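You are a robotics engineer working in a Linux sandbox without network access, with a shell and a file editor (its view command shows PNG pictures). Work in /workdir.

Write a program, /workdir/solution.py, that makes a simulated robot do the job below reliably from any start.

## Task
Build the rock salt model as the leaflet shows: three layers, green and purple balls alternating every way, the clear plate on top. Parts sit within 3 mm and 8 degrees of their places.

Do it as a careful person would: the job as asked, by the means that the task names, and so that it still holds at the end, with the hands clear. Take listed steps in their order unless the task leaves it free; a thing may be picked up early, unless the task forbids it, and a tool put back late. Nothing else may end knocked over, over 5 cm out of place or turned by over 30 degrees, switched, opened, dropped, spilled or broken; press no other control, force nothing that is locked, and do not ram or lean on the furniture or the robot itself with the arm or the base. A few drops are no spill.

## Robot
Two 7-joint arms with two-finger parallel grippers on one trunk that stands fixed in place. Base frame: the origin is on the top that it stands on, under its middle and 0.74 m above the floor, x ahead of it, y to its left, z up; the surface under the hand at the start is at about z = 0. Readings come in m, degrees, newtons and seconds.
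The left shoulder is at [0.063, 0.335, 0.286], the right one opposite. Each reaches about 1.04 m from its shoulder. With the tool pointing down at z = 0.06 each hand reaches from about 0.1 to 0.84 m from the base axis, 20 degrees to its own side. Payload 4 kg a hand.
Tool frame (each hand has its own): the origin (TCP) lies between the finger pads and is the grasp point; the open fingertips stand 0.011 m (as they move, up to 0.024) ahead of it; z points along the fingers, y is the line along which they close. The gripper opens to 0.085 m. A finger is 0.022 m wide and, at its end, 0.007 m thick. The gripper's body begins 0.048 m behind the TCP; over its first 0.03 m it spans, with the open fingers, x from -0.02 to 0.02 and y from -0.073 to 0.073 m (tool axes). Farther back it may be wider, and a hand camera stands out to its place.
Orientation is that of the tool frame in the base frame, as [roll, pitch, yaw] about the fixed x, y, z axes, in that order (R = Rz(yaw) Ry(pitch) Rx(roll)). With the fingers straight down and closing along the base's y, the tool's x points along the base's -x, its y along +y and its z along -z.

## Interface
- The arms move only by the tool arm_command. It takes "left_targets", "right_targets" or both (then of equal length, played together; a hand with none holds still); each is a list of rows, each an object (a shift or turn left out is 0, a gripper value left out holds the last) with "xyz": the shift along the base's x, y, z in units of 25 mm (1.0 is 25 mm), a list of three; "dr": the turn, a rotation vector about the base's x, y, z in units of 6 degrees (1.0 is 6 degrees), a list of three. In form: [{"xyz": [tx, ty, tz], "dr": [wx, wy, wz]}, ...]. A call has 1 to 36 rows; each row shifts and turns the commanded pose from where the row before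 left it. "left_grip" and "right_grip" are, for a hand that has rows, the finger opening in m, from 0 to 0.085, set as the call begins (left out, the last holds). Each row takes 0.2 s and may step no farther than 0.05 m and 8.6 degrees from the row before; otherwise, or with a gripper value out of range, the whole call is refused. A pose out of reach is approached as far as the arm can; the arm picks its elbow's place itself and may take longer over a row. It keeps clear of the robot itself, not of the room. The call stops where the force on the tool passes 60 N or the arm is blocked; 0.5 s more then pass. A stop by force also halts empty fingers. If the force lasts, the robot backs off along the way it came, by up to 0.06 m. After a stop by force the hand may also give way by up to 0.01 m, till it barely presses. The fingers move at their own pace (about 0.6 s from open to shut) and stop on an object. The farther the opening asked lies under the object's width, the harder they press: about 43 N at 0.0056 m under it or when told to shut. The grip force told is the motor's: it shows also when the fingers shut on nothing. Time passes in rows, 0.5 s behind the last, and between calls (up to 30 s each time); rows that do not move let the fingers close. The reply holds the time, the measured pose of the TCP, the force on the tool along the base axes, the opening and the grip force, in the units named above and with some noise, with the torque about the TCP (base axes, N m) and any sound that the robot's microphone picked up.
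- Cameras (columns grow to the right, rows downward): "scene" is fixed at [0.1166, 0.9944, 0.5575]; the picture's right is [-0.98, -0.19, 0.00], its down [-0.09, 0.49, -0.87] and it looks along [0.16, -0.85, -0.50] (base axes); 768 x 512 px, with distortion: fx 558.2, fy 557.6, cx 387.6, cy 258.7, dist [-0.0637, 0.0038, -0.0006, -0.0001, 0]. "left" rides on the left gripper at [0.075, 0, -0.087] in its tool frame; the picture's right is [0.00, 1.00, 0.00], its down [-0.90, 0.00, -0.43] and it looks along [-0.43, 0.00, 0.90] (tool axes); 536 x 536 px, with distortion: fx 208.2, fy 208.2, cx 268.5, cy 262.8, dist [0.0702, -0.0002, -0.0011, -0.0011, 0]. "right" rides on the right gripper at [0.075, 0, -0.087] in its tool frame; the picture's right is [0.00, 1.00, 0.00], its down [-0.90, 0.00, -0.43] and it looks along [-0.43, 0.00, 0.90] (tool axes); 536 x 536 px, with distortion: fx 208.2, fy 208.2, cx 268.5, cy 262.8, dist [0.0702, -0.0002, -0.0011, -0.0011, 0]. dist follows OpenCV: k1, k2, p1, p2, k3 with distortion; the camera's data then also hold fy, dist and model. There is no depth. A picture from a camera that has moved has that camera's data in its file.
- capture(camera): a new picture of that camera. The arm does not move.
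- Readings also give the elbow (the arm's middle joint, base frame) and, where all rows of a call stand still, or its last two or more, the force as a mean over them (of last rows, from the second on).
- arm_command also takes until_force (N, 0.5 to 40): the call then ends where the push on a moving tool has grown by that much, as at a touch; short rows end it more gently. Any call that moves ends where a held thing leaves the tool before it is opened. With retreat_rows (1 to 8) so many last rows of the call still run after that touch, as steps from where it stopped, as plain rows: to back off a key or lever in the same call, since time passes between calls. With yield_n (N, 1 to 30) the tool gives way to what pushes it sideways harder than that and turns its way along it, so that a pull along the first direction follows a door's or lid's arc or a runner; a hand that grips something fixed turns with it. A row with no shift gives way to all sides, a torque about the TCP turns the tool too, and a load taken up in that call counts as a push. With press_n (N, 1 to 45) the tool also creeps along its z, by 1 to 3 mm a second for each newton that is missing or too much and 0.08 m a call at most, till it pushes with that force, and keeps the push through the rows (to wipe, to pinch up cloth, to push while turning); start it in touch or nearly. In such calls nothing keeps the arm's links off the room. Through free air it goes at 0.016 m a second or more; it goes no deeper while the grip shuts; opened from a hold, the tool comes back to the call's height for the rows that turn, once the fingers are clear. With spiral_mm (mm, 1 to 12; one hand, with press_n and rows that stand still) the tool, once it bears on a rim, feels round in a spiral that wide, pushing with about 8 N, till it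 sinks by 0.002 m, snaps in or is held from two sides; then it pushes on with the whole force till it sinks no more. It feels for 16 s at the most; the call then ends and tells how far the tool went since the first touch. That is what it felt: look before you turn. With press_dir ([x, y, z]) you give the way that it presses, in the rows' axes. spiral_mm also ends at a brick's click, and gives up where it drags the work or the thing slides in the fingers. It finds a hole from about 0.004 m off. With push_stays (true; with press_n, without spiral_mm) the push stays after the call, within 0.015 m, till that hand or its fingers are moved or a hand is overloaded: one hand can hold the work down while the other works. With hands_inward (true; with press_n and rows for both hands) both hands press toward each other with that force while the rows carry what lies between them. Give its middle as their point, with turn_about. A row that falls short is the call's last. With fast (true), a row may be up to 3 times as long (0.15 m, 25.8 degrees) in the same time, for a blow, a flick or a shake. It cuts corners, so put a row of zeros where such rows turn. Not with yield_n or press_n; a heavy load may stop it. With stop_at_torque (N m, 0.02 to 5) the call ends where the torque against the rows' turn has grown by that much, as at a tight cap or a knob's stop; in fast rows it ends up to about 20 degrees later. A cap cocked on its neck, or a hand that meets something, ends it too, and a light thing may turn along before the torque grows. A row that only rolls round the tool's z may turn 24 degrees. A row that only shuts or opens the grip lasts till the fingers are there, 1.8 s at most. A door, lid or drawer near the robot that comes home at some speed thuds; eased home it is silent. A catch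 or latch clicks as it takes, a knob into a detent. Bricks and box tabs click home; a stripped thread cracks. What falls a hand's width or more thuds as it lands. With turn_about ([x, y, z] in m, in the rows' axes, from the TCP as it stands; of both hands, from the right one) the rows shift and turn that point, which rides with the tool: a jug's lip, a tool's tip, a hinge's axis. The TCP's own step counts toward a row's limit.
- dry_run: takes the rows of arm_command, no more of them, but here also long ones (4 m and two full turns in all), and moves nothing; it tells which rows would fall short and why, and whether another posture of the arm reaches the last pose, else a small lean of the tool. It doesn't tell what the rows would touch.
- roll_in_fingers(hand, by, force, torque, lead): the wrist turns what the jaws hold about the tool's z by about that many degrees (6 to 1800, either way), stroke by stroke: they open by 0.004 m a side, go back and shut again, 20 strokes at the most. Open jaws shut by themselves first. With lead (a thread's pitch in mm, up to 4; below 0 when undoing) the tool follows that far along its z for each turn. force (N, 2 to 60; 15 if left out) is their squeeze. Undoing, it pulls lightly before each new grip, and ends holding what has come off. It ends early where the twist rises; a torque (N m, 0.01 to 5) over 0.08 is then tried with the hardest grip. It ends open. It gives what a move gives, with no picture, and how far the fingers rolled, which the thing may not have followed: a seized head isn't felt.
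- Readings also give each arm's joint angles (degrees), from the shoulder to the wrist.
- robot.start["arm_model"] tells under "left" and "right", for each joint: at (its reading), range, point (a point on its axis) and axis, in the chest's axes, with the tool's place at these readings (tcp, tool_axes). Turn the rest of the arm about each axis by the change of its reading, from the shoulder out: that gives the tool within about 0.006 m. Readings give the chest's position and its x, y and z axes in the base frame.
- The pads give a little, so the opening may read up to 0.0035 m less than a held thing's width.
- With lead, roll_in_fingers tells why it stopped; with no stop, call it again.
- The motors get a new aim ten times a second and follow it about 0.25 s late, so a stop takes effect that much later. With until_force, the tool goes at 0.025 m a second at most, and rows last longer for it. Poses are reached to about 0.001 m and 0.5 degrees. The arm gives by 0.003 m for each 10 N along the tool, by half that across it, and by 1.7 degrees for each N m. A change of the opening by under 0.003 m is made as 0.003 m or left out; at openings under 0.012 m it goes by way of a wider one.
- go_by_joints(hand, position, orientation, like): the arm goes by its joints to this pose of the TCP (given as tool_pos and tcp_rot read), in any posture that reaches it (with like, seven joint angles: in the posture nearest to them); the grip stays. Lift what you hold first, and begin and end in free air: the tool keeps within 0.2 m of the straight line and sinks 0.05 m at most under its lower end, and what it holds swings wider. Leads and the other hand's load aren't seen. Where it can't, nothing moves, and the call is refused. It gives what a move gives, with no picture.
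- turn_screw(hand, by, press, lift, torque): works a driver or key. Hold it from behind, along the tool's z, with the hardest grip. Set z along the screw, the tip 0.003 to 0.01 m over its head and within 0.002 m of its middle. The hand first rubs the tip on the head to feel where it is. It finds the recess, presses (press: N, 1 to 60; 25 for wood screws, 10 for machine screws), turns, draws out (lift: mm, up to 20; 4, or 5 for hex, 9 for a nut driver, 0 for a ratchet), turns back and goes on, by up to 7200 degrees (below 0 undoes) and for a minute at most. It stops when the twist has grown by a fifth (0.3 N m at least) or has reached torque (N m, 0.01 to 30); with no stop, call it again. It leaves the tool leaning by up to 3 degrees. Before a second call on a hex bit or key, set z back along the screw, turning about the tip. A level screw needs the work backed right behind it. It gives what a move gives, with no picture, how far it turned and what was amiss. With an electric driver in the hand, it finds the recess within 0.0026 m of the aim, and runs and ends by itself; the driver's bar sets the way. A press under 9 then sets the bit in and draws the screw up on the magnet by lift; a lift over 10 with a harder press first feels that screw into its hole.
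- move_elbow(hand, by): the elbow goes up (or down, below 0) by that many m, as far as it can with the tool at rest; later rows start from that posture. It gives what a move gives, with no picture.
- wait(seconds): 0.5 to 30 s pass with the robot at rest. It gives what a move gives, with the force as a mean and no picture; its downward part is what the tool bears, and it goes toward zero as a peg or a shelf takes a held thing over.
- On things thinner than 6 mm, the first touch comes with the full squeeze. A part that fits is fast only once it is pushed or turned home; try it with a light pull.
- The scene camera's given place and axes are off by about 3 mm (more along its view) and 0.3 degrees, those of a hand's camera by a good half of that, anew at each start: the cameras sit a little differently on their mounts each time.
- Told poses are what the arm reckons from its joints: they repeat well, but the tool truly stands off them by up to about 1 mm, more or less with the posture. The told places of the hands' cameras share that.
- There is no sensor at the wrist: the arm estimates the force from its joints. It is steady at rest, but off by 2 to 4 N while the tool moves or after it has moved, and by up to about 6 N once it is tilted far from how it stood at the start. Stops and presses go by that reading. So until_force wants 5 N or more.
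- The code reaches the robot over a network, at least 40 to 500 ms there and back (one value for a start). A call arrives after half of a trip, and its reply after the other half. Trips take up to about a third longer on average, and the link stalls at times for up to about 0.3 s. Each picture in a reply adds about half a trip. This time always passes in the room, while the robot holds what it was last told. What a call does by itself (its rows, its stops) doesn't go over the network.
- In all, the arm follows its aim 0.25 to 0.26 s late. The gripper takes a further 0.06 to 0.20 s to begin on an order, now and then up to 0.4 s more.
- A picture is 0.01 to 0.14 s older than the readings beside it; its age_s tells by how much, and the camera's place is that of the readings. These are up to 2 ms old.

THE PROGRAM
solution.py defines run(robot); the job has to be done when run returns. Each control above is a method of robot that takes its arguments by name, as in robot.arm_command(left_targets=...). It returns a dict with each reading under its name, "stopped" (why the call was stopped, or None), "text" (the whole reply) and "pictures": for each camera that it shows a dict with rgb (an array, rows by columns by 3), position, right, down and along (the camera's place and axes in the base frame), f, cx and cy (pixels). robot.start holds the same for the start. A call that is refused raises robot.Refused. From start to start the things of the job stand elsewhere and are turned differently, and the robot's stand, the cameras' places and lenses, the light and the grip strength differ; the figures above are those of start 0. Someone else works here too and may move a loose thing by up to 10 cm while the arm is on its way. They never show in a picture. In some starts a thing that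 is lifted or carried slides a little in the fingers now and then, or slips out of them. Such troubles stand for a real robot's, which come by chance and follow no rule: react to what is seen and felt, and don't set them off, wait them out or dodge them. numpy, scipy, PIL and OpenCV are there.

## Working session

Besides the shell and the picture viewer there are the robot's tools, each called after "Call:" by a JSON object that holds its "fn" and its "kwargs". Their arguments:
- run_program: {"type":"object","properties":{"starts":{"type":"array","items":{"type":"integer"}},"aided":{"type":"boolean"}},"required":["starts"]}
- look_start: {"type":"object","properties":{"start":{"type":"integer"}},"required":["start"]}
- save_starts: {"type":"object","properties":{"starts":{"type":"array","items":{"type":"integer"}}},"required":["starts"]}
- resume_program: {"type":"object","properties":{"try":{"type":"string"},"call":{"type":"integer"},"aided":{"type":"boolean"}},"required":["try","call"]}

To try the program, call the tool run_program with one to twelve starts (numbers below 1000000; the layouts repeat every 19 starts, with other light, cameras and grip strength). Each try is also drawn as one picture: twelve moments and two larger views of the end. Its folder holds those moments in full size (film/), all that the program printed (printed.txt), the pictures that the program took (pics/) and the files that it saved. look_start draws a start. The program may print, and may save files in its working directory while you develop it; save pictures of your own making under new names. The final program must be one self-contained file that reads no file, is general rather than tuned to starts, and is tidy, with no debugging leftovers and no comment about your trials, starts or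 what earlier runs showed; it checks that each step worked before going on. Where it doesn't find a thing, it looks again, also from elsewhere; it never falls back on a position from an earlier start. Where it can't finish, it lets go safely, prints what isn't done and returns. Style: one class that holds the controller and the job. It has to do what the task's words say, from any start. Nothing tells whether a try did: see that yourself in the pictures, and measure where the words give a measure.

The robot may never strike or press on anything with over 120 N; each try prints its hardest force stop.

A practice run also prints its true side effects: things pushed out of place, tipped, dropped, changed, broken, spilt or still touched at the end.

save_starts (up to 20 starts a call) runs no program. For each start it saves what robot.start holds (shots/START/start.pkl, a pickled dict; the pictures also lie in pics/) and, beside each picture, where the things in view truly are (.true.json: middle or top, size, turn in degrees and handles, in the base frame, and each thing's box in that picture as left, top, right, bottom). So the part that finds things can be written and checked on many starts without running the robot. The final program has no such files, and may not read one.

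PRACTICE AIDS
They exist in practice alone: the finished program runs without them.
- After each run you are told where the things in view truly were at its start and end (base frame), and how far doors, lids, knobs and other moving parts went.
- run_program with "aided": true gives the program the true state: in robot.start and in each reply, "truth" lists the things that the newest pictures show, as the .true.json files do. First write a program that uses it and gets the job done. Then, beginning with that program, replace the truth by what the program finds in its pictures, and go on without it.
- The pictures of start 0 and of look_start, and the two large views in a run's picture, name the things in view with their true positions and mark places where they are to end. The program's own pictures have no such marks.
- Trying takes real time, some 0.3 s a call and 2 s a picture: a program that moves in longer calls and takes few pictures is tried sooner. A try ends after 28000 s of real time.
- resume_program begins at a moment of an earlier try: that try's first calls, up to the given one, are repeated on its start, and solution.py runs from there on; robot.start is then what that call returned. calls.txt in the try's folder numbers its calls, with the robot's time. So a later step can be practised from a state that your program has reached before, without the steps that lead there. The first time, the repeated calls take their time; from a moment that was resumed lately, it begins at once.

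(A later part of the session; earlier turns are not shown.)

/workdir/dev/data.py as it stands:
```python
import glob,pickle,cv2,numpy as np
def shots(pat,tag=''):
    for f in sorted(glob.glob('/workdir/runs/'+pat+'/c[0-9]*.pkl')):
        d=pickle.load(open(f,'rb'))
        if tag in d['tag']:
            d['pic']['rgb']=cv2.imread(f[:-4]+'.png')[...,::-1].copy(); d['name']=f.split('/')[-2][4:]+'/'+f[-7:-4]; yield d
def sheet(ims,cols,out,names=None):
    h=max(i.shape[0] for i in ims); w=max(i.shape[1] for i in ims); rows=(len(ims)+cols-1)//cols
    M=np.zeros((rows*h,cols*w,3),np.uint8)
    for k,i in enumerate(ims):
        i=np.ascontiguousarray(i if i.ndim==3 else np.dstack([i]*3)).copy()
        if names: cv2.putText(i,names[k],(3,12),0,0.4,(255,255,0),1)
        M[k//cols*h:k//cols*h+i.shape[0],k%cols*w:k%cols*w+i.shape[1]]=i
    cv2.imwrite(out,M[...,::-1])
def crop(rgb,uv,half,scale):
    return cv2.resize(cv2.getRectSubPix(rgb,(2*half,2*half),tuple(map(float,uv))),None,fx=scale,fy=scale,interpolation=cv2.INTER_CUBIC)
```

```bash
cd /workdir && cat src/b_vision.py
```

```text
# ---------------------------------------------------------------- pictures

def project(view, points):
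    """Pixels of base-frame points; what lies behind the camera falls far outside the picture."""
    local = (points - view.origin) @ view.axes
    depth = np.maximum(local[..., 2], 1e-3)
    x, y = local[..., 0] / depth, local[..., 1] / depth
    k1, k2, p1, p2, k3 = view.dist
    r2 = np.minimum(x * x + y * y, 6.0)
    radial = 1 + r2 * (k1 + r2 * (k2 + r2 * k3))
    bent = np.stack([x * radial + 2 * p1 * x * y + p2 * (r2 + 2 * x * x),
                     y * radial + 2 * p2 * x * y + p1 * (r2 + 2 * y * y)], -1)
    pixels = bent * np.diag(view.lens)[:2] + view.lens[:2, 2]
    return np.where(((local[..., 2] > 0.01) & (r2 < 6.0))[..., None], pixels, -1e4)


def rays(view, pixels):
    flat = cv2.undistortPointsIter(np.asarray(pixels, float).reshape(-1, 1, 2), view.lens, view.dist, None, None,
                                   (cv2.TERM_CRITERIA_COUNT, 20, 0))[:, 0]
    return unit(np.c_[flat, np.ones(len(flat))] @ view.axes.T)


def sample(image, pixels):
    """The picture's values at those pixels, zero outside it."""
    flat = pixels.reshape(-1, 2).astype(np.float32)
    padded = np.resize(flat, (len(flat) // 512 + 1, 512, 2))
    values = cv2.remap(image, padded, None, cv2.INTER_LINEAR)
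    return values.reshape(-1, *image.shape[2:])[:len(flat)].reshape(pixels.shape[:-1] + image.shape[2:])


def outline(view, centre, radius, count=32):
    """Points on a sphere's rim as the camera sees it, and the outward directions there."""
    sight = centre - view.origin
    sine = min(radius / np.linalg.norm(sight), 0.9)
    outward = ring(unit(sight), count) * np.sqrt(1 - sine ** 2) - unit(sight) * sine
    return centre + radius * outward, outward


def paint(view, canvas, points, value):
    """Fills the convex hull of the points as the camera sees it."""
    pixels = project(view, points)
    pixels = pixels[pixels[:, 0] > -5e3]
    if len(pixels) > 2:
        cv2.fillConvexPoly(canvas, cv2.convexHull(np.round(pixels * 8).astype(np.int32)), value, shift=3)


def paint_capsule(view, canvas, start, end, radius, value):
    stops = np.linspace(start, end, int(np.linalg.norm(end - start) / 0.05) + 2)
    rims = [outline(view, stop, radius, 20)[0] for stop in stops]
    for pair in zip(rims, rims[1:]):
        paint(view, canvas, np.vstack(pair), value)


def paint_post(view, canvas, foot, bottom, top, radius, value):
    rim = ring(UP, 20) * radius
    paint(view, canvas, np.vstack([at_height(foot, bottom) + rim, at_height(foot, top) + rim]), value)


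def open_area(view, tool, width):
    """The part of the picture that the camera's own hand does not hide."""
    clear = np.ones(view.image.shape[:2], np.float32)
    clear[[0, 1, -2, -1]] = clear[:, [0, 1, -2, -1]] = 0
    for *centre, radius in gripper_spheres(width):
        if centre[2] > -0.09:
            paint(view, clear, outline(view, tool[:3] + tool_axes(tool) @ centre, radius + 0.001, 12)[0], 0)
    clear[int(project(view, tool[:3] + tool_axes(tool) @ [0.02, 0, -0.053])[1]):] = 0
    return clear


def hiding(view, capsules):
    """A copy of the view in which whatever lies behind these capsules counts as unseen."""
    view = Bag(**{**vars(view), "clear": view.clear.copy()})
    for start, end, radius in capsules:
        paint_capsule(view, view.clear, start, end, radius, 0)
    return view


def exposure(view, point):
    """How well a point is seen: 0 if hidden, up to 1 from straight above."""
    return float(sample(view.clear, project(view, point[None]))[0] * unit(view.origin - point)[2])


def on_ray(view, point, z):
    """The point at height z that the camera sees in line with this one."""
    return view.origin + (point - view.origin) * (view.origin[2] - z) / (view.origin[2] - point[2])


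def make_view(picture, tool, width):
    """A hand camera's picture, with its colours reckoned against the table's."""
    left, _, right = np.linalg.svd(np.column_stack([picture["right"], picture["down"], picture["along"]]))
    view = Bag(origin=np.array(picture["position"], float), axes=left @ right, dist=np.array(picture["dist"], float),
               lens=np.array([[picture["f"], 0, picture["cx"]], [0, picture["fy"], picture["cy"]], [0, 0, 1.0]]),
               image=cv2.GaussianBlur(picture["rgb"].astype(np.float32), (0, 0), 0.7))
    view.told = view.origin, view.axes
    view.clear = open_area(view, tool, width)
    logs = np.log(view.image + 8)
    shades = np.dstack([logs[..., 1] - logs[..., 0], logs[..., 2] - logs[..., 1], logs.mean(2)])
    grid = np.argwhere(view.clear[::6, ::6] > 0) * 6
    sights = rays(view, grid[:, ::-1])
    ground = view.origin + sights * (view.origin[2] / np.maximum(-sights[:, 2:], 1e-3))
    bare = (np.abs(ground[:, :2] - [0.27, 0.02]) < [0.25, 0.54]).all(1)
    seen = shades[tuple(grid[bare if bare.sum() > 200 else ...].T)]
    seen = seen[seen[:, 2] >= np.percentile(seen[:, 2], 35)]
    greener, bluer, lighter = np.moveaxis(shades - np.median(seen, 0), 2, 0)
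    view.tint = {"green": np.minimum(greener, (greener - bluer) / 2),
                 "purple": np.minimum((bluer - greener) / 2, 0.25 - greener),
                 "dark": -lighter, "pale": bluer + greener, "wood": -greener - 0.15 * bluer}
    return view


def mounted(view, mount):
    """Corrects the camera's told place by a shift and a turn along the camera's own axes."""
    origin, axes = view.told
    view.origin = origin + axes @ mount[:3]
    view.axes = axes @ Rotation.from_rotvec(mount[3:]).as_matrix()
    return view


def find_edges(view, points, outward, tint, step, reach):
    """Seeks an edge across a model's contour where the tint falls outward by about that step or more."""
    pixels = project(view, points)
    normals = project(view, points + 1e-4 * outward) - pixels
    along = project(view, points + 1e-4 * np.cross(outward, unit(points - view.origin))) - pixels
    normals = unit(normals - unit(along) * dot(normals, unit(along))[:, None])
    offsets = np.arange(-reach - 2, reach + 2.25, 0.5)
    lines = pixels[:, None] + normals[:, None] * offsets[:, None]
    colours, tints, free = sample(view.image, lines), sample(view.tint[tint], lines), sample(view.clear, lines) > 0.99
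    slope = np.linalg.norm(colours[:, 5:-3] - colours[:, 3:-5], axis=2)
    fall = np.clip((tints[:, :-8] - tints[:, 8:]) / step, 0, 1)
    peak = np.pad((slope[:, 1:-1] >= slope[:, :-2]) & (slope[:, 1:-1] >= slope[:, 2:]), ((0, 0), (1, 1)))
    score = np.sqrt(slope) * fall * peak * free[:, :-8] * free[:, 8:] * (1 - 0.4 * (offsets[4:-4] / reach) ** 2)
    rows, best = np.arange(len(pixels)), np.clip(score.argmax(1), 1, score.shape[1] - 2)
    before, here, after = (slope[rows, best + k] for k in (-1, 0, 1))
    offset = offsets[4:-4][best] + 0.25 * (before - after) / np.minimum(before - 2 * here + after, -1e-6)
    found = (score[rows, best] > 0) & (fall[rows, best] > 0.5) & (here > 2.5)
    return Bag(pixels=pixels + normals * np.where(found, offset, 0)[:, None], normals=normals, found=found,
               exposed=free[:, len(offsets) // 2 - 4:len(offsets) // 2 + 5].all(1))


def misfit(view, points, edges):
    """How far, in pixels, the found edges lie outside the model's contour."""
    return dot(edges.pixels - project(view, points), edges.normals)[edges.found]


def settle(contours, start, spread, reaches):
    """Fits a model to its edges.

    contours(parameters) lists (view, points, outward directions, tint, step), and
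    spread is how far each parameter may plausibly lie from its start. Returns the parameters,
    their uncertainty, and the share of the exposed contour that agrees with them.
    """
    start, spread = np.asarray(start, float), np.asarray(spread, float)
    scaled = np.zeros(len(start))
    for reach in reaches:
        edges = [find_edges(*part, reach) for part in contours(start + scaled * spread)]

        def errors(x):
            parts = contours(start + x * spread)
            return np.concatenate([misfit(*part[:2], e) for part, e in zip(parts, edges)])

        for _ in range(4):
            now = errors(scaled)
            slopes = np.column_stack([(errors(scaled + 1e-3 * e) - now) / 1e-3 for e in np.eye(len(start))])
            weights = 1 / (1 + (now / max(0.35, reach / 6)) ** 2) / 0.7 ** 2
            normal = slopes.T @ (slopes * weights[:, None]) + np.eye(len(start))
            scaled = scaled - np.linalg.solve(normal, slopes.T @ (now * weights) + scaled)
    agreeing = np.sum(np.abs(errors(scaled)) < 0.8)
    return Bag(x=start + scaled * spread, sigma=np.sqrt(np.diag(np.linalg.inv(normal))) * spread, count=agreeing,
               share=agreeing / max(sum((e.exposed | e.found).sum() for e in edges), 1))


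def slab_rim(view, centre, axes, half, thick, count=22):
    """The outline of a rectangular slab whose underside has that centre, as the camera sees it."""
    points, outward, half = [], [], np.resize(half, 5)
    for k, normal in enumerate(level(np.arange(4) * 90.0) @ axes.T):
        side = np.cross(axes[:, 2], normal)
        middle = centre + normal * half[k] + axes[:, 2] * thick
        if dot(view.origin - middle, normal) > 0:
            middle = middle - axes[:, 2] * thick
        points.append(middle + side * np.linspace(-0.88, 0.88, count)[:, None] * half[k + 1])
        sight = np.cross(side, middle - view.origin)
        outward.append(np.tile(unit(sight) * np.sign(dot(sight, normal)), (count, 1)))
    return np.vstack(points), np.vstack(outward)


def disc_rim(view, centre, axis, radius, count):
    """The rim of a flat disc, with outward directions square to the line of sight."""
    spokes = ring(axis, count)
    points = centre + spokes * radius
    outward = unit(np.cross(np.cross(axis, spokes), points - view.origin))
    return points, outward * np.sign(dot(outward, spokes))[:, None]


# ---------------------------------------------------------------- flat things

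def chart(views, z, shade, area, cell=0.003):
    """A map of the plane at height z: shade(view) averaged over the views, and how well each cell is seen."""
    xs, ys = np.arange(*area[:, 0], cell), np.arange(*area[:, 1], cell)
    points = np.stack([*np.meshgrid(xs, ys, indexing="ij"), np.full((len(xs), len(ys)), z)], -1)
    total, weight = np.zeros(points.shape[:2]), np.zeros(points.shape[:2])
    for view in views:
        pixels = project(view, points)
        steep = sample(view.clear, pixels) * unit(view.origin - points)[..., 2] ** 4
        total += steep * sample(shade(view).astype(np.float32), pixels)
        weight += steep
    return Bag(value=total / np.maximum(weight, 1e-6), seen=np.minimum(weight / 0.03, 1), points=points, cell=cell)


def match_shape(plan, regions, size, yaws):
    """Scores a shape at each cell of a map. regions(u, v) lists (gain, mask) in the shape's own axes."""
    ticks = np.arange(-int(size / plan.cell), int(size / plan.cell) + 1) * plan.cell
    offsets = np.stack([*np.meshgrid(ticks, ticks, indexing="ij"), np.zeros((len(ticks),) * 2)], -1)
    layers = np.dstack([plan.value * plan.seen, plan.seen]).astype(np.float32)
    best, turn = np.full(plan.value.shape, -1.0), np.zeros(plan.value.shape)
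    for yaw in yaws:
        score, cover = 0.0, 1.0
        for gain, mask in regions(offsets @ level(yaw), offsets @ level(yaw + 90.0)):
            means = cv2.filter2D(layers, -1, (mask / mask.sum()).astype(np.float32), borderType=cv2.BORDER_CONSTANT)
            score = score + gain * means[..., 0] / np.maximum(means[..., 1], 0.05)
            cover = np.minimum(cover, means[..., 1])
        score = score * np.minimum(cover / 0.5, 1)
        turn, best = np.where(score > best, yaw, turn), np.maximum(score, best)
    return best, turn


def best_places(plan, score, turn, least, spacing, count):
    places, score = [], score.copy()
    while len(places) < count and score.max() > least:
        cell = np.unravel_index(score.argmax(), score.shape)
        places.append(Bag(centre=at_height(plan.points[cell], 0.0), yaw=float(turn[cell]), score=score[cell]))
        score[apart(plan.points, plan.points[cell]) < spacing] = -1
    return places


def slab_regions(half_u, half_v, inner, outer):
    def regions(u, v):
        beyond = np.maximum(np.abs(u) - half_u, np.abs(v) - half_v)
        return [(1, (beyond < 0) & (beyond > -inner)), (-1, (beyond > 0) & (beyond < outer))]
    return regions


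def around(point, size):
    return np.array([point[:2] - size, point[:2] + size])


def spot_regions(inner, outer, gain):
    def regions(u, v):
        return [(1, np.hypot(u, v) < inner), (-gain, np.abs(np.hypot(u, v) - outer) < 0.004)]
    return regions


def spot_leaflet(views):
    """The middle of the leaflet's lower edge, or None; yaw is the bearing that it leans away to."""
    def sheet(u, v):
        return [(1, (np.abs(u - 0.05) < 0.05) & (np.abs(v) < 0.18)), (-1, (np.abs(u + 0.04) < 0.03) & (np.abs(v) < 0.18))]

    def edge(u, v):
        return [(1, (np.abs(u) < 0.0035) & (np.abs(v) < LEAFLET_HALF))]

    plan = chart(views, 0.003, lambda view: np.clip(view.tint["pale"], -0.15, 0.3), AHEAD)
    paper, _ = match_shape(plan, sheet, 0.2, np.arange(-30.0, 31, 15))
    plan.value = np.clip(np.gradient(plan.value, axis=0) / 0.02, -1, 1) * cv2.erode(plan.seen, np.ones((5, 5)))
    plan.seen = np.ones_like(plan.seen)
    score, turn = match_shape(plan, edge, 0.22, np.arange(-40.0, 41, 1))
    return next(iter(best_places(plan, score * np.clip(paper / 0.06, 0, 1), turn, 0.65, 1.0, 1)), None)


def spot_boards(views, area):
    plan = chart(views, BOARD_TOP, lambda view: np.clip((view.tint["wood"] - 0.04) / 0.1, 0, 1), area)
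    score, turn = match_shape(plan, slab_regions(*BOARD_HALF, 0.02, 0.012), 0.12, np.arange(0.0, 180, 3))
    return best_places(plan, score, turn, 0.45, 0.1, 2)


def spot_bases(views, area):
    plan = chart(views, BASE_TOP, lambda view: np.clip(view.tint["dark"], -0.5, 1.6) - 3 * np.clip(view.tint["wood"], 0, 0.3), area)
    score, turn = match_shape(plan, slab_regions(BASE_HALF, BASE_HALF, 0.015, 0.015), 0.12, np.arange(0.0, 90, 4))
    return best_places(plan, score, turn, 0.15, 0.04, 4)


def spot_plates(views, area):
    plan = chart(views, 0.7 * KNOB_TOP, lambda view: np.clip(view.tint["dark"], -1.0, 1.5), area, 0.002)
    knob, _ = match_shape(plan, spot_regions(0.007, 0.024, 1), 0.035, [0.0])
    plan = chart(views, PLATE_THICK, lambda view: np.clip(view.tint["pale"], -0.05, 0.4) / 0.2 * (view.tint["green"] < 0.15),
                 area, 0.002)
    score, turn = match_shape(plan, slab_regions(PLATE_HALF, PLATE_HALF, 0.014, 0.012), 0.07, np.arange(0.0, 90, 6))
    return best_places(plan, np.minimum(score, 1) * np.clip(knob / 0.5, 0, 1), turn, 0.2, 0.04, 5)


def spot_balls(views, colour, area):
    radius = RADIUS[colour]
    plan = chart(views, SLEEVE_HALF, lambda view: np.clip((view.tint[colour] - 0.18) / 0.2, 0, 1), area, 0.002)
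    score, turn = match_shape(plan, spot_regions(radius, 1.3 * radius + 0.008, 1.4), 0.04, [0.0])
    return best_places(plan, score, turn, 0.2, 1.7 * radius, 9)
```

```bash
cd /workdir && cat src/c_fits.py; cat dev/debug.py dev/spill.py dev/ld.py
```

```text
# ---------------------------------------------------------------- the things, measured closely

def leaflet_face(leaflet):
    """Points all over the leaflet's face."""
    slope = np.linspace([-0.006, 0.0, 0.0], [LEAFLET_DEPTH - 0.006, 0.0, LEAFLET_TOP], 24)
    width = np.linspace(-1, 1, 36)[:, None, None] * [0.0, LEAFLET_HALF + 0.008, 0.0]
    return leaflet.centre + (slope + width).reshape(-1, 3) @ spin(leaflet.yaw).T


def fit_board(view, board):
    def contours(x):
        return [(view, *slab_rim(view, at_height(x, 0.0), spin(x[2]), BOARD_HALF, BOARD_TOP), "wood", 0.06)]

    fit = settle(contours, [*board.centre[:2], board.yaw], [0.008, 0.008, 4], (7, 3))
    return Bag(centre=at_height(fit.x, 0.0), yaw=fit.x[2]) if fit.count >= 45 else None


def stack_capsules(base, stacks):
    return [(seat(base, rod, 0), seat(base, rod, count - 1), 0.019) for rod, count in enumerate(stacks) if count]


def coloured_rims(view, base, stacks):
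    """The rims of the base's dots and of the balls on its rods, as (points, outward directions, colour)."""
    rims = []
    for rod, foot in enumerate(rod_feet(base)):
        rims.append((*disc_rim(view, foot + BASE_TOP * UP, UP, DOT_RADIUS, 24), colour_at(rod, 0)))
        for layer in range(stacks[rod]):
            colour = colour_at(rod, layer)
            rims.append((*outline(view, seat(base, rod, layer), RADIUS[colour], 24), colour))
    return rims


def base_contours(view, guess, stacks):
    """A function of (x, y, yaw) that lists the contours of the model which are in sight near that guess."""
    drawn, shown = draw_model(view, guess, stacks), []
    for points, outward, colour in coloured_rims(view, guess, stacks):
        margin = 2 * outward * np.linalg.norm(points - view.origin, axis=1, keepdims=True) / view.lens[0, 0]
        patch = np.float32(drawn == 1 + COLOURS.index(colour))
        inner, outer = (sample(patch, project(view, points + side * margin)) for side in (-1, 1))
        shown.append((inner > 0.9) & (outer < 0.1))

    def contours(x):
        base = Bag(centre=at_height(x, 0.0), yaw=x[2])
        parts = [(view, points[keep], outward[keep], colour, 0.15)
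                 for (points, outward, colour), keep in zip(coloured_rims(view, base, stacks), shown) if keep.any()]
        return parts + [(view, *slab_rim(view, base.centre, spin(base.yaw), BASE_HALF, BASE_TOP, 14), "dark", 0.2)]
    return contours


def fit_base(view, base, stacks):
    """The base near that guess, or None if the picture does not show it there."""
    for reaches in ((7, 4), (3, 2)):
        fit = settle(base_contours(view, base, stacks), [*base.centre[:2], base.yaw], [0.004, 0.004, 3], reaches)
        base = Bag(centre=at_height(fit.x, 0.0), yaw=fit.x[2])
    if fit.count < 25 or fit.share < 0.4 or fit.sigma[:2].max() > 0.0008:
        return None
    drawn = draw_model(view, base, stacks)
    shown = [likeness(view, drawn, cv2.erode(np.uint8(drawn == label), np.ones((3, 3))) > 0) for label in (1, 2)]
    return base if min(shown) > 0.3 and max(shown) > 0.55 else None


def fit_mount(views, base, stacks):
    """Fits the camera's place on the hand, together with the base that all these views show."""
    models = [base_contours(view, base, stacks) for view in views]

    def contours(x):
        for view in views:
            mounted(view, x[3:])
        return [part for model in models for part in model(x)]

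    return settle(contours, [*base.centre[:2], base.yaw, 0, 0, 0, 0, 0, 0],
                  [0.01, 0.01, 5, 0.002, 0.002, 0.003, 0.004, 0.004, 0.004], (7, 4, 2))


def draw_model(view, base, stacks):
    """The colours that the camera should see on the base: 1 for green, 2 for purple."""
    canvas = np.zeros(view.clear.shape, np.uint8)
    feet = list(enumerate(rod_feet(base)))
    for rod, foot in feet:
        paint_post(view, canvas, foot, BASE_TOP, BASE_TOP, DOT_RADIUS, 1 + rod % 2)
    for layer in range(LAYERS):
        z = BASE_TOP + PITCH * (layer + 0.5)
        for rod, foot in feet:
            if layer < stacks[rod]:
                radius = RADIUS[colour_at(rod, layer)]
                paint_post(view, canvas, foot, z - SLEEVE_HALF, z, SLEEVE_RADIUS, 0)
                paint(view, canvas, outline(view, at_height(foot, z), radius)[0], 1 + (rod + layer) % 2)
                paint_post(view, canvas, foot, z + 0.9 * radius, z + SLEEVE_HALF, SLEEVE_RADIUS, 0)
        for rod, foot in feet:
            if layer >= stacks[rod]:
                paint_post(view, canvas, foot, z - SLEEVE_HALF, z + SLEEVE_HALF, ROD_RADIUS, 0)
    for rod, foot in feet:
        paint_post(view, canvas, foot, PLATE_SEAT, ROD_TOP, ROD_RADIUS, 0)
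    return canvas


def likeness(view, drawn, where):
    """The share of those pixels that have the colour drawn; a half if next to none is in sight."""
    where = where & (view.clear > 0.99)
    seen = np.where(view.tint["green"] > 0.2, 1, 2 * (view.tint["purple"] > 0.2))
    return (np.sum(seen[where] == drawn[where]) + 2) / (where.sum() + 4)


def shows_more(view, base, stacks, rod):
    """By how much the picture favours one more ball on that rod; from -1 to 1."""
    drawn = [draw_model(view, base, stacks + extra * (np.arange(4) == rod)) for extra in (0, 1)]
    return likeness(view, drawn[1], drawn[0] != drawn[1]) - likeness(view, drawn[0], drawn[0] != drawn[1])


def fit_sphere(views, colour, centre, spread, reaches, axis=None):
    """Fits a ball's centre; blur makes the ball seem a little smaller, and by how much is fitted too."""
    bare = [... if axis is None else beside_sleeve(view, colour, centre, axis) for view in views]

    def contours(x):
        parts = []
        for view, keep in zip(views, bare):
            radius = RADIUS[colour] + x[3] * np.linalg.norm(centre - view.origin) / view.lens[0, 0]
            points, outward = outline(view, x[:3], radius, RIM_POINTS)
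            parts.append((view, points[keep], outward[keep], colour, 0.2))
        return parts

    fit = settle(contours, [*centre, -0.35], [*spread, 0.2], reaches)
    fit.centre = fit.x[:3]
    return fit


def beside_sleeve(view, colour, centre, axis):
    """Which points of a ball's outline are not hidden by the nearer end of its sleeve."""
    points = outline(view, centre, RADIUS[colour], RIM_POINTS)[0]
    spine = centre + np.sign(dot(axis, view.origin - centre)) * axis * np.linspace(0, SLEEVE_HALF, 8)[:, None]
    gaps = np.linalg.norm(np.cross(unit(points - view.origin)[:, None], spine - view.origin), axis=-1)
    return gaps.min(1) > 1.15 * SLEEVE_RADIUS


def sleeve_score(view, colour, centre, axes):
    """How well the picture shows a ball's sleeve along each of these axes."""
    radius, eye = RADIUS[colour], view.origin - centre
    sight = unit(eye)
    axes = axes * np.sign(dot(axes, sight) + 1e-9)[:, None]
    facing = dot(axes, sight)
    side = unit(np.cross(axes, sight))
    front = np.cross(side, axes)
    neck = np.sqrt(radius ** 2 - SLEEVE_RADIUS ** 2)
    points, tangents, weights = [], [], []
    for end in (1, -1):
        for edge in (1, -1):
            for height in neck + (SLEEVE_HALF - neck) * np.arange(0.125, 1, 0.25):
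                points.append(axes * end * height + side * edge * SLEEVE_RADIUS)
                tangents.append(axes)
                weights.append(np.sqrt(1 - facing ** 2) * (SLEEVE_HALF - neck) / 4)
    for height, size, shown in ((SLEEVE_HALF, SLEEVE_RADIUS, 0), (SLEEVE_HALF, BORE_RADIUS, 0), (neck, SLEEVE_RADIUS, 1),
                                (-SLEEVE_HALF, SLEEVE_RADIUS, 1), (-neck, SLEEVE_RADIUS, 1)):
        for a in np.radians(np.arange(7.5, 360, 15) if shown == 0 else np.arange(-82.5, 90, 15)):
            points.append(axes * height + (front * np.cos(a) + side * np.sin(a)) * size)
            tangents.append(side * np.cos(a) - front * np.sin(a))
            weights.append(np.hypot(np.cos(a), np.sin(a) * facing) * size * np.radians(15) * (1 if shown else np.clip(facing * 3, 0.5, 1)))
    points, tangents, weights = np.array(points), np.array(tangents), np.array(weights)
    towards = unit(eye - points)
    hidden = (dot(points, towards) < 0) & (np.linalg.norm(np.cross(points, towards), axis=-1) < radius * 1.03)
    pixels = project(view, centre + points)
    normals = unit(project(view, centre + points + 1e-4 * tangents) - pixels)[..., ::-1] * [1, -1]
    before, after = sample(view.image, pixels - normals), sample(view.image, pixels + normals)
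    contrast = np.linalg.norm(after - before, axis=-1) / (np.linalg.norm(after + before, axis=-1) + 30)
    edges = np.sum((np.tanh(contrast / 0.1) - 0.3) * weights * ~hidden * sample(view.clear, pixels), 0)

    ticks = np.linspace(-radius, radius, 21)
    grid = np.stack(np.meshgrid(ticks, ticks), -1).reshape(-1, 2)
    grid = grid[np.linalg.norm(grid, axis=1) < 0.92 * radius]
    skin = grid @ np.array(across(sight)) + np.sqrt(radius ** 2 - np.sum(grid ** 2, 1))[:, None] * sight
    pixels = project(view, centre + skin)
    tint = sample(view.tint[colour], pixels)
    grey = np.clip(1 - 2 * tint / max(np.percentile(tint, 70), 0.2), -1, 1) * sample(view.clear, pixels)
    covered = np.zeros((len(axes), len(skin)), bool)
    for height in np.linspace(neck, SLEEVE_HALF, 5):
        towards = unit(eye - skin)
        reach = (height - axes @ skin.T) / np.maximum(axes @ towards.T, 1e-3)
        hit = skin + towards * reach[..., None] - axes[:, None] * height
        covered |= (reach > -0.002) & (np.linalg.norm(hit, axis=-1) < SLEEVE_RADIUS)
    return edges + covered @ grey * (ticks[1] - ticks[0]) ** 2 / 0.003


def fit_axis(view, colour, centre, expected):
    """The direction of a ball's sleeve: the expected one, unless the picture clearly shows another."""
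    best, steps = expected, np.arange(300)[:, None]
    for within in np.radians([90.0, 18.0, 3.6]):
        tilt = np.arccos(1 - (1 - np.cos(within)) * steps / steps[-1])
        first, second = across(best)
        axes = best * np.cos(tilt) + np.sin(tilt) * (first * np.cos(2.4 * steps) + second * np.sin(2.4 * steps))
        best = axes[sleeve_score(view, colour, centre, axes).argmax()]
    before, after = sleeve_score(view, colour, centre, np.array([expected, best]))
    return best if after > before + 0.009 else expected


def fit_plate(views, centre, axes, spread, reaches):
    """Fits the plate's outline and holes; spread is for its middle and for its turns about x, y and z."""
    def turned(x):
        return Rotation.from_rotvec(x[3:], degrees=True).as_matrix() @ axes

    def contours(x):
        parts, now = [], turned(x)
        for view in views:
            parts.append((view, *slab_rim(view, x[:3], now, PLATE_HALF, PLATE_THICK), "pale", 0.08))
            for hole in rod_feet(Bag(centre=UP * PLATE_THICK / 2, yaw=0.0)) @ now.T + x[:3]:
                points, outward = disc_rim(view, hole, now[:, 2], HOLE_RADIUS, 10)
                parts.append((view, points, -outward, "pale", 0.06))
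        return parts

    fit = settle(contours, [*centre, 0, 0, 0], spread, reaches)
    fit.centre, fit.axes = fit.x[:3], turned(fit.x)
    return fit


def shows_knob(view, centre, axes):
    """Whether a dark knob stands out against the plate that has this middle."""
    knob = centre + axes[:, 2] * KNOB_MIDDLE + ring(axes[:, 2], 12) * 0.7 * RADIUS["plate"]
    sheet = centre + ring(axes[:, 2], 24) * 0.8 * PLATE_HALF
    dark, around = (sample(view.tint["dark"], project(view, points)) for points in (knob, sheet))
    return np.percentile(dark, 60) - np.percentile(around, 35) > 0.3


def fit_held(view, part):
    """The part between the fingers as the picture shows it, or None; view and part are in the tool frame."""
    if part.kind != "plate":
        view.tint = {**view.tint, part.kind: view.tint[part.kind] + 0.25 * np.maximum(view.tint["dark"], 0)}
    best, lead = None, 1.0
    for slide in SLIDES:
        if part.kind == "plate":
            fit = fit_plate([view], part.centre + slide, part.axes, [0.002, 0.0005, 0.002, 0.3, 1, 3], (9, 4, 2))
        else:
            fit = fit_sphere([view], part.kind, part.centre + slide, [0.002, 0.001, 0.003], (7, 4, 2), part.axes[:, 2])
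        if fit.share > 0.5 and fit.count >= 10 and (not best or fit.count > lead * best.count):
            best, lead = fit, 1.0 if slide.any() else 1.3
    return best


# ---- development logging
import builtins, pickle, time as _time, traceback
_f = open("log.txt", "w")
np.set_printoptions(suppress=True, linewidth=250, precision=4)
def log(*a): builtins.print(*a, file=_f, flush=True)
def print(*a): log("SAY", *a); ("in place" not in str(a) or "not" in str(a)) and builtins.print(*a)
def _fmt(v):
    if isinstance(v, Bag): return "{" + " ".join(f"{k}={_fmt(x)}" for k, x in vars(v).items() if k in ("kind","hand","pose","cost","rod","turn","centre","yaw","rest","part","rough")) + (" ax=%s"%np.round(v.axes[:,2],2) if hasattr(v,"kind") and hasattr(v,"axes") else "") + "}"
    if isinstance(v, np.ndarray): return "[" + " ".join("%.4f" % x if abs(x) < 1 else "%.1f" % x for x in v.ravel()[:9]) + "]"
    if isinstance(v, float): return "%.3f" % v
    return str(v)
class _Robot:
    def __init__(s, r): s.r = r; s.start = r.start; s.Refused = r.Refused; s.calls = 0; s.n = 0
    def __getattr__(s, k):
        def f(**a):
            if s.n > 260: raise RuntimeError("picture budget")
            s.calls += 1; o = getattr(s.r, k)(**a)
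            if k == "capture":
                b = s.b; s.n += 1; h = a["camera"]; pic = dict(o["pictures"][h]); rgb = pic.pop("rgb")
                cv2.imwrite(f"c{s.n:03d}.png", rgb[..., ::-1])
                pickle.dump(dict(pic=pic, hand=h, tag=[x.name for x in traceback.extract_stack()][-3], truth=o.get("truth"), state={k: v for k, v in b.state.items() if k not in ("pictures", "truth")},
                                 world={k: getattr(b, k) for k in ("mounts","biases","held","leaflet","base","boards","loose","stacks","hand")}), open(f"c{s.n:03d}.pkl", "wb"))
                s.truth = o.get("truth"); log(f"  #{s.calls} pic {s.n}")
            return o
        return f
class Debug(RockSaltBuilder):
    def follow(s, path, grip=None, still=0, careful=False):
        ok = super().follow(path, grip, still, careful); o = s.state; h = s.hand
        e = s.pose() - path[-1]; e[3] = wrap(e[3]); q = posture(s.arms[h], path[-1])
        log(f"  #{s.robot.calls} t{o['t']:.0f}", h[0], "c" if careful else "m", len(path) - 1, _fmt(path[-1]), "err", np.round(e[:3] * 1000, 1), np.round(e[3:], 1), "F", o[h + "_force"], "w", o[h + "_width"],
            "J", np.round(o[h + "_joint angles"]).astype(int), "de %.2f" % np.linalg.norm(o[h + "_elbow"] - q.elbow), "" if ok else "FAIL " + str(o["stopped"] or [l for l in o["text"].split("\n") if "out of reach" in l])[:190])
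        return ok
def _wrap(name, after):
    base = getattr(RockSaltBuilder, name)
    def f(s, *a, **k):
        r = base(s, *a, **k); after(s, r, *a, **k); return r
    setattr(Debug, name, f)
def _true(s, part):
    T = [t for t in getattr(s.robot, "truth", None) or [] if part.kind in t["name"]]
    if not T: return ""
    t = min(T, key=lambda t: np.linalg.norm(t["centre"] - part.centre)); return "true-est %s tilt %s" % (np.round((t["centre"] - part.centre) * 1000, 1), t["tilt"])
_caller = lambda: traceback.extract_stack()[-4].name
_wrap("measure", lambda s, r, p, v: (_caller() == "pick") and log("measure", r, _fmt(p), _true(s, p)))
_wrap("measure_held", lambda s, r, v: log("held", _fmt(s.held), "sh %.2f n %d" % (r.share, r.count) if r else "UNSEEN", _true(s, s.carried())))
_wrap("grasp", lambda s, r, p, w: log("hold", w, s.width(), _fmt(s.held)))
_wrap("locate_base", lambda s, r, v, a: log("base", r, _fmt(s.base)))
_wrap("survey", lambda s, r, t: log("SURVEY", _fmt(s.leaflet), _fmt(s.base), *map(_fmt, s.boards), "\n   ", "\n    ".join(map(_fmt, s.loose)), "\n", s.mounts))
_wrap("plan_install", lambda s, r, like=None: (not like or not r) and log("plan_install", _fmt(r)))
_wrap("plan_put_down", lambda s, r, like=None: log("plan_put_down", _fmt(r)))
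_wrap("inspect", lambda s, r: log("INSPECT", s.stacks, s.capped))
_unwind = RockSaltBuilder.unwind
def _u(s):
    j = s.joints(); _unwind(s); j != s.joints() and log("UNWIND", j, s.joints())
Debug.unwind = _u
_recount = RockSaltBuilder.recount
def _r(s, *a):
    j = s.stacks.copy(); _recount(s, *a); (j != s.stacks).any() and log("RECOUNT", j, s.stacks)
Debug.recount = _r
_wrap("give_way", lambda s, r, p: log("GIVE WAY"))
_wrap("thread", lambda s, r, p, n: log("thread" if r else "MISS", n))
_pick = RockSaltBuilder.pick
Debug.pick = lambda s, plan: (log("PICK", _fmt(plan), s.stacks), _pick(s, plan))[1]
_more = shows_more
def shows_more(*a):
    r = _more(*a); traceback.extract_stack()[-2].name == "confirm" and log("shows_more %.2f" % r); return r
def run(robot):
    r = _Robot(robot); r.b = Debug(r)
    try: r.b.run()
    except Exception: log(traceback.format_exc()); raise
    log("END calls", r.calls, "pics", r.n, "cpu %.0f" % _time.process_time())

# ---- practice harness: lets some balls go in awkward places
_install = Debug.install
_rng = np.random.default_rng(int(_time.time()))
def _spill(s):
    k = s.stacks.sum(); s.spilt = getattr(s, "spilt", set())
    if k not in (1, 4, 6, 9) or k in s.spilt or abs(s.pose()[4]) > 15: return _install(s)
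    for _ in range(300):
        if _rng.random() < 0.75:
            way = s.base.yaw + 90 * _rng.integers(4)
            spot = s.base.centre + level(way) * (BASE_HALF + _rng.uniform(-0.004, 0.03)) + level(way + 90) * _rng.uniform(-0.05, 0.05)
        else:
            way = _rng.uniform(0, 360); spot = s.boards[_rng.integers(2)].centre + level(way) * _rng.uniform(0.0, 0.1)
        pose = make_pose(at_height(spot, _rng.uniform(0.085, 0.13)), way + 180 * _rng.integers(2), _rng.choice([-30, -15, 15, 30]))
        route = np.array([[pose, shifted(pose, 0.04 * UP), shifted(pose, 0.08 * UP), raised(pose, TRANSIT)]])
        if cheapest(s.arms[s.hand], route, np.zeros(1), s.open_hand(), s.solids())[1] < 0.1: break
    else: return _install(s)
    s.spilt.add(k); log("SPILL", _fmt(pose))
    if s.travel(raised(pose, TRANSIT)): s.go(pose)
    s.release(); s.go(raised(pose, TRANSIT)); s.unsure = True
Debug.install = _spill
import sys,time,glob,pickle; sys.path.insert(0,'/workdir/dev')
from data import *
exec(''.join(open(f).read() for f in sorted(glob.glob('/workdir/src/[a-z]_*.py'))))
np.set_printoptions(precision=2,suppress=True,linewidth=200)
_st={}
def load(run,n):
    f=glob.glob('/workdir/runs/%s/c%03d.pkl'%(run,n))[0]; d=pickle.load(open(f,'rb')); d['pic']['rgb']=cv2.imread(f[:-4]+'.png')[...,::-1].copy()
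    k=int(f.split('/')[-2].split('start')[1])%19
    if k not in _st: _st[k]=pickle.load(open('/workdir/shots/%d/start.pkl'%k,'rb'))
    b=RockSaltBuilder(Bag(start=_st[k],capture=lambda camera:{'pictures':{camera:d['pic']}})); b.state=d['state']; d.setdefault('world',{'hand':d['hand']}); vars(b).update(d['world']); b.biases=d['world'].get('biases') or {h:np.zeros(3) for h in HANDS}
    v=b.look(); v.d=d; v.rgb=d['pic']['rgb']; return b,v
def frames(run,tag=''):
    for f in sorted(glob.glob('/workdir/runs/%s/c[0-9]*.pkl'%run)):
        if tag in pickle.load(open(f,'rb'))['tag']: yield f.split('/')[-2],int(f.split('/')[-1][1:-4])
def true(v,name,near=None):
    T=[t for t in v.d['truth'] or [] if name in t['name']]
    return min(T,key=lambda t:0 if near is None else np.linalg.norm(t['centre']-near)) if T else None
def overlay(v,point,H,S,parts=(),reach=2,gain=1.0,pts=None):
    uv=project(v,point); im=crop(np.clip(v.rgb*float(gain),0,255).astype(np.uint8),uv,H,S); P=lambda q:tuple(np.round((q-uv+H)*S-.5).astype(int))
    for p in parts:
        e=find_edges(*p,reach)
        for q,qq,ok,ex in zip(project(p[0],p[1]),e.pixels,e.found,e.exposed):
            if q[0]<-5e3: continue
            cv2.circle(im,P(q),1,(255,0,0) if ex else (0,0,255),-1)
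            if ok: cv2.circle(im,P(qq),1,(255,255,0),-1)
    if pts is not None:
        for q in project(v,pts): cv2.circle(im,P(q),1,(0,255,255),-1)
    return im
RUNS=[r.split('/')[-1] for r in sorted(glob.glob('/workdir/runs/00[56]*'))]
```

```bash
cd /workdir && sed -n 755,800p runs/016_start64/log.txt | cut -c1-330; ls runs/016_start64 | head -20; grep -n "FAIL" runs/016_start64/log.txt | cut -c1-260
```

```text
  #514 pic 146
base True {centre=[0.2547 0.1796 0.0000] yaw=89.698}
  #515 t1249 r m 20 [0.3900 -0.5600 0.3400 -35.0 0.0000 0.0000] err [-0.5  0.2 -1.1] [-0.2 -0.2 -0.4] F [-1.5, 0.5, -0.1] w 0.0852 J [ 15  22  72  88 -20  86  22] de 0.12 
  #516 t1256 l m 28 [0.2578 0.1772 0.2300 -157.6 0.0000 0.0000] err [-0.6  0.1  0.8] [-0.1 -0.1  0.3] F [-0.4, 0.3, -0.1] w 0.0852 J [ 47  -3   9 125   0  58 120] de 0.01 
  #517 pic 147
  #518 t1262 l m 18 [0.2578 0.1772 0.2300 -37.6 0.0000 0.0000] err [-0.5 -0.1  1.3] [ 0.   0.2 -0.2] F [-1.0, -0.4, -2.3] w 0.0852 J [ 40  -3   3 124   0  58   0] de 0.01 
  #519 pic 148
  #520 t1267 l m 18 [0.2578 0.1772 0.2300 82.4 0.0000 0.0000] err [-0.2 -0.3 -0.8] [ 0.1  0.  -0.1] F [-1.6, -1.2, -0.8] w 0.0852 J [  34   -2   -3  124    0   58 -120] de 0.00 
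  #521 pic 149
base True {centre=[0.2547 0.1797 0.0000] yaw=89.811}
INSPECT [2 2 2 3] False
SURVEY {centre=[0.4500 0.0700 0.0000] yaw=-8.000} {centre=[0.2547 0.1797 0.0000] yaw=89.811} {centre=[-0.1930 0.2134 0.0000] yaw=90.000} {centre=[0.2830 0.0057 0.0000] yaw=84.555} {centre=[0.2587 0.4114 0.0000] yaw=88.600} 
    {kind=green centre=[0.2134 0.0802 0.0181] ax=[-0.14  0.76  0.63]}
    {kind=green centre=[0.6318 -0.3194 0.0160] ax=[0.68 0.69 0.24]}
    {kind=purple centre=[0.2513 0.1022 0.0142] ax=[-0.91 -0.01  0.42]}
    {kind=plate centre=[0.1201 0.0220 0.0000] ax=[0. 0. 1.]} 
 {'left': array([-0.001 ,  0.0011, -0.0015,  0.0006,  0.0002, -0.0034]), 'right': array([ 0.0025, -0.0005,  0.0008, -0.0037, -0.0026, -0.0014])}
PICK {part={kind=green centre=[0.6318 -0.3194 0.0160] ax=[0.68 0.69 0.24]} hand=right rough=False pose=[0.6337 -0.3175 0.0313 45.1 -10.0 0.0000] cost=3.138} [2 2 2 3]
  #522 t1276 l m 13 [0.3900 0.5600 0.3400 35.0 0.0000 0.0000] err [ 0.   1.1 -0.3] [-0.1 -0.3  0.1] F [-0.6, 0.9, -1.4] w 0.0852 J [-6 14 38 87 -8 82 10] de 0.05 
  #523 t1279 r m 12 [0.6417 -0.3095 0.2300 45.1 -10.0 0.0000] err [-21.8 -21.3  10.8] [-6.9  1.  -0.2] F [-0.2, 0.4, -0.3] w 0.0436 J [ 21  47  44  57 -23  92  53] de 0.08 FAIL stopped in row 13 (right hand): the force on the tool passed its limit at 60 N (the readings are from after the stop); the commanded pose is now the meas
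  #524 t1280 r m 2 [0.5915 -0.3590 0.2408 38.2 -9.0 -0.1975] err [-1.  -0.3 -1.2] [-0.  -0.1  0.2] F [-0.8, 1.7, -2.7] w 0.0436 J [ 21  43  44  65 -21  87  57] de 0.10 
  #525 t1282 r m 5 [0.6417 -0.3095 0.2300 45.1 -10.0 0.0000] err [-11.4 -15.9  39.7] [-1.9  4.2 -1.9] F [-0.9, 0.8, -0.1] w 0.0436 J [ 20  44  42  56 -22  90  56] de 0.08 FAIL stopped in row 5 (right hand): the force on the tool passed its limit at 63 N (the readings are from after the stop); the commanded pose is now the measur
  #526 t1284 r m 2 [0.6016 -0.3533 0.2697 43.2 -5.8 -1.9] err [-1.2 -3.3 -2.7] [-0.2 -1.2  0.4] F [-0.6, 1.1, -1.5] w 0.0436 J [ 20  40  42  63 -19  87  59] de 0.09 
  #527 t1286 r m 7 [0.6417 -0.3095 0.2300 45.1 -10.0 0.0000] err [-11.4 -19.2  90. ] [-1.   4.  -3.5] F [-6.1, -2.2, -1.9] w 0.0436 J [ 19  42  40  48 -19  97  55] de 0.07 FAIL stopped in row 6 (right hand): the force on the tool passed its limit at 60 N (the readings are from after the stop); the commanded pose is now the measu
  #528 t1287 r m 2 [0.6014 -0.3564 0.3200 44.1 -6.0 -3.5] err [-1.3  1.2 -1.2] [-0.1 -1.6  1.4] F [-1.0, -0.6, -2.2] w 0.0436 J [ 19  39  40  55 -16  95  58] de 0.08 
  #529 t1288 r m 1 [0.6002 -0.3551 0.3188 44.0 -7.6 -2.1] err [0.2 0.1 0.2] [ 0.  -0.1  0. ] F [-1.2, -0.8, -2.1] w 0.0436 J [ 18  39  40  55 -16  96  58] de 0.08 
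GIVE WAY
PICK {part={kind=green centre=[0.6318 -0.3194 0.0160] ax=[0.68 0.69 0.24]} hand=right rough=False pose=[0.6337 -0.3175 0.0313 45.1 -10.0 0.0000] cost=3.512} [2 2 2 3]
  #530 t1293 r m 3 [0.6417 -0.3095 0.2300 45.1 -10.0 0.0000] err [-13.1 -17.2  31.8] [-0.7  2.4 -1.6] F [-1.5, -0.1, -1.4] w 0.0436 J [ 19  44  38  55 -18  91  55] de 0.07 FAIL stopped in row 4 (right hand): the force on the tool passed its limit at 60 N (the readings are from after the stop); the commanded pose is now the measu
  #531 t1294 r m 2 [0.6000 -0.3546 0.2618 44.4 -7.6 -1.6] err [-0.2  0.2 -0.2] [-0.  -0.2  0.2] F [-0.5, -0.1, -1.0] w 0.0436 J [ 19  40  38  63 -16  87  59] de 0.08 
  #532 t1296 r m 5 [0.6417 -0.3095 0.2300 45.1 -10.0 0.0000] err [-7.5 -8.6 39.1] [-0.3  5.4 -2.5] F [-1.4, 0.9, 0.0] w 0.0436 J [ 19  42  36  57 -18  88  55] de 0.07 FAIL stopped in row 5 (right hand): the force on the tool passed its limit at 60 N (the readings are from after the stop); the commanded pose is now the measured o
  #533 t1298 r m 2 [0.6057 -0.3462 0.2691 44.8 -4.6 -2.5] err [-1.4 -1.9 -1.5] [-0.2 -1.3  0.6] F [-2.1, 0.5, -1.8] w 0.0436 J [ 19  39  37  64 -16  85  58] de 0.08 
  #534 t1300 r m 7 [0.6417 -0.3095 0.2300 45.1 -10.0 0.0000] err [-11.4 -12.3  93.6] [-0.4  3.5 -2.2] F [-1.9, 2.0, 0.4] w 0.0436 J [ 17  42  35  45 -17 100  53] de 0.06 FAIL stopped in row 6 (right hand): the force on the tool passed its limit at 64 N (the readings are from after the stop); the commanded pose is now the measure
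  #535 t1301 r m 2 [0.6018 -0.3499 0.3236 44.6 -6.5 -2.2] err [-1.1 -1.3 -2. ] [-0.  -0.7  0.5] F [-1.5, -0.5, -1.4] w 0.0436 J [ 17  38  36  54 -14  96  57] de 0.07 
  #536 t1302 r m 1 [0.6008 -0.3512 0.3216 44.6 -7.2 -1.7] err [ 0.3 -0.1 -0.2] [ 0.  -0.1  0. ] F [-1.4, -0.4, -1.4] w 0.0436 J [ 17  38  36  54 -14  96  57] de 0.06 
GIVE WAY
PICK {part={kind=green centre=[0.2134 0.0802 0.0181] ax=[-0.14  0.76  0.63]} hand=right rough=False pose=[0.2134 0.0802 0.0366 100.2 0.0000 0.0000] cost=3.538} [2 2 2 3]
  #537 t1310 r m 17 [0.2134 0.0802 0.2300 100.2 0.0000 0.0000] err [-0.3 -0.3  0.2] [-0.3 -0.2 -0.3] F [-1.4, 0.8, -2.4] w 0.0436 J [77 22 10 95 -4 64 34] de 0.01 
  #538 pic 150
base True {centre=[0.2555 0.1803 0.0000] yaw=90.060}
measure True {kind=green centre=[0.2137 0.0812 0.0165] ax=[-0.2   0.82  0.54]} true-est [ 0.3 -0.2 -0.5] tilt 60
PICK {part={kind=green centre=[0.6318 -0.3194 0.0160] ax=[0.68 0.69 0.24]} hand=right rough=False pose=[0.6227 -0.3285 0.0293 225.1 -44.0 0.0000] cost=4.204} [2 2 2 3]
  #540 t1328 r m 35 [0.5909 -0.3604 0.2300 -134.9 -44.0 0.0000] err [ 0.5 -0.4  0.2] [-0.1 -0.   0.1] F [-0.6, 0.9, -2.1] w 0.0436 J [ 13  36  59 107 -80  78 -56] de 0.16 
  #542 pic 151
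base False {centre=[0.2555 0.1803 0.0000] yaw=90.060}
PICK {part={kind=green centre=[0.2137 0.0812 0.0165] ax=[-0.2   0.82  0.54]} hand=right rough=False pose=[0.2137 0.0812 0.0350 103.9 0.0000 0.0000] cost=6.726} [2 2 2 3]
c001.pkl
c001.png
c002.pkl
c002.png
c003.pkl
c003.png
c004.pkl
c004.png
c005.pkl
c005.png
c006.pkl
c006.png
c007.pkl
c007.png
c008.pkl
c008.png
c009.pkl
c009.png
c010.pkl
c010.png
318:  #208 t521 l m 5 [0.3607 0.4359 0.2300 75.3 -0.1000 -0.3000] err [ -0.1  -0.1 -68.8] [-0.   0.1 -0.2] F [-1.3, 0.7, -1.2] w 0.024 J [-27  14  -8 122   2  44 -58] de 0.05 FAIL stopped in row 4 (left hand): the held thing left the tool; the commanded pose i
606:  #405 t999 r m 27 [0.3919 0.4397 0.2300 100.0 60.4 0.3126] err [-286.7 -206.    89. ] [-83.4 -48.    0.1] F [-2.2, 0.2, -1.5] w 0.0308 J [ 72  39 -43  59  38  90 -92] de 0.16 FAIL ['right hand out of reach, approached as far as the arm can: row 8 (row 8: 
774:  #523 t1279 r m 12 [0.6417 -0.3095 0.2300 45.1 -10.0 0.0000] err [-21.8 -21.3  10.8] [-6.9  1.  -0.2] F [-0.2, 0.4, -0.3] w 0.0436 J [ 21  47  44  57 -23  92  53] de 0.08 FAIL stopped in row 13 (right hand): the force on the tool passed its limit at 60 N 
776:  #525 t1282 r m 5 [0.6417 -0.3095 0.2300 45.1 -10.0 0.0000] err [-11.4 -15.9  39.7] [-1.9  4.2 -1.9] F [-0.9, 0.8, -0.1] w 0.0436 J [ 20  44  42  56 -22  90  56] de 0.08 FAIL stopped in row 5 (right hand): the force on the tool passed its limit at 63 N (t
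778:  #527 t1286 r m 7 [0.6417 -0.3095 0.2300 45.1 -10.0 0.0000] err [-11.4 -19.2  90. ] [-1.   4.  -3.5] F [-6.1, -2.2, -1.9] w 0.0436 J [ 19  42  40  48 -19  97  55] de 0.07 FAIL stopped in row 6 (right hand): the force on the tool passed its limit at 60 N (
783:  #530 t1293 r m 3 [0.6417 -0.3095 0.2300 45.1 -10.0 0.0000] err [-13.1 -17.2  31.8] [-0.7  2.4 -1.6] F [-1.5, -0.1, -1.4] w 0.0436 J [ 19  44  38  55 -18  91  55] de 0.07 FAIL stopped in row 4 (right hand): the force on the tool passed its limit at 60 N (
785:  #532 t1296 r m 5 [0.6417 -0.3095 0.2300 45.1 -10.0 0.0000] err [-7.5 -8.6 39.1] [-0.3  5.4 -2.5] F [-1.4, 0.9, 0.0] w 0.0436 J [ 19  42  36  57 -18  88  55] de 0.07 FAIL stopped in row 5 (right hand): the force on the tool passed its limit at 60 N (the r
787:  #534 t1300 r m 7 [0.6417 -0.3095 0.2300 45.1 -10.0 0.0000] err [-11.4 -12.3  93.6] [-0.4  3.5 -2.2] F [-1.9, 2.0, 0.4] w 0.0436 J [ 17  42  35  45 -17 100  53] de 0.06 FAIL stopped in row 6 (right hand): the force on the tool passed its limit at 64 N (th
891:  #602 t1482 l m 11 [0.2777 0.1580 0.2151 -45.4 0.0000 0.1000] err [ 93.4 172.6   9.5] [49.9  0.2  0.2] F [-1.6, 0.3, 0.3] w 0.024 J [ 20   6  22 117  -2  57  -1] de 0.03 FAIL stopped in row 4 (left hand): the held thing left the tool; the commanded pose i
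999:  #677 t1684 l c 14 [0.2520 0.0931 0.0277 -90.0 -36.0 0.0000] err [ 0.1 -4.9  6.6] [-0.2  0.3  0.4] F [-1.1, -1.4, 0.7] w 0.0564 J [ 78  50  18 104   3  60  26] de 0.06 FAIL stopped in row 15 (left hand): the force on the tool changed by as much as was ask
1000:  #678 t1685 l c 2 [0.2520 0.0931 0.0277 -90.0 -36.0 0.0000] err [ 0.8 -5.3  6.7] [-0.3 -0.   0.2] F [-1.7, -0.1, 1.7] w 0.0564 J [ 78  50  18 104   3  60  26] de 0.06 FAIL stopped in row 2 (left hand): the force on the tool changed by as much as was aske
1013:  #687 t1705 l c 13 [0.2517 0.0983 0.0275 -90.0 -10.0 0.0000] err [ 0.8 -1.   5.6] [0.1 0.3 0.1] F [-2.4, -1.2, -0.9] w 0.0564 J [ 65  34  13 126  -3  28  39] de 0.03 FAIL stopped in row 14 (left hand): the force on the tool changed by as much as was aske
1014:  #688 t1706 l c 2 [0.2517 0.0983 0.0275 -90.0 -10.0 0.0000] err [ 1.1 -0.9  5.6] [0.1 0.2 0.2] F [-1.5, -0.1, 0.4] w 0.0564 J [ 65  34  13 126  -3  28  38] de 0.03 FAIL stopped in row 3 (left hand): the force on the tool changed by as much as was asked; 
1143:  #774 t1900 l m 4 [0.3630 -0.4336 0.0984 -100.0 69.9 0.0373] err [-0.1  0.7 -0.2] [-0.3  0.   0.1] F [-2.9, -0.6, -0.7] w 0.014 J [  48   69  -12   71 -105   40  143] de 0.05 FAIL stopped in row 5 (left hand): the held thing left the tool; the commanded 
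1147:  #777 t1908 l m 60 [0.2600 0.5400 0.3300 170.0 0.0000 0.0000] err [ 432.  -583.3  -16.4] [159.9  48.8  -1.9] F [-7.9, 1.2, 0.3] w 0.0844 J [ 53  34  38  85 -58  26  44] de 0.25 FAIL stopped in row 20 (left hand): the force on the tool passed its limit at
```

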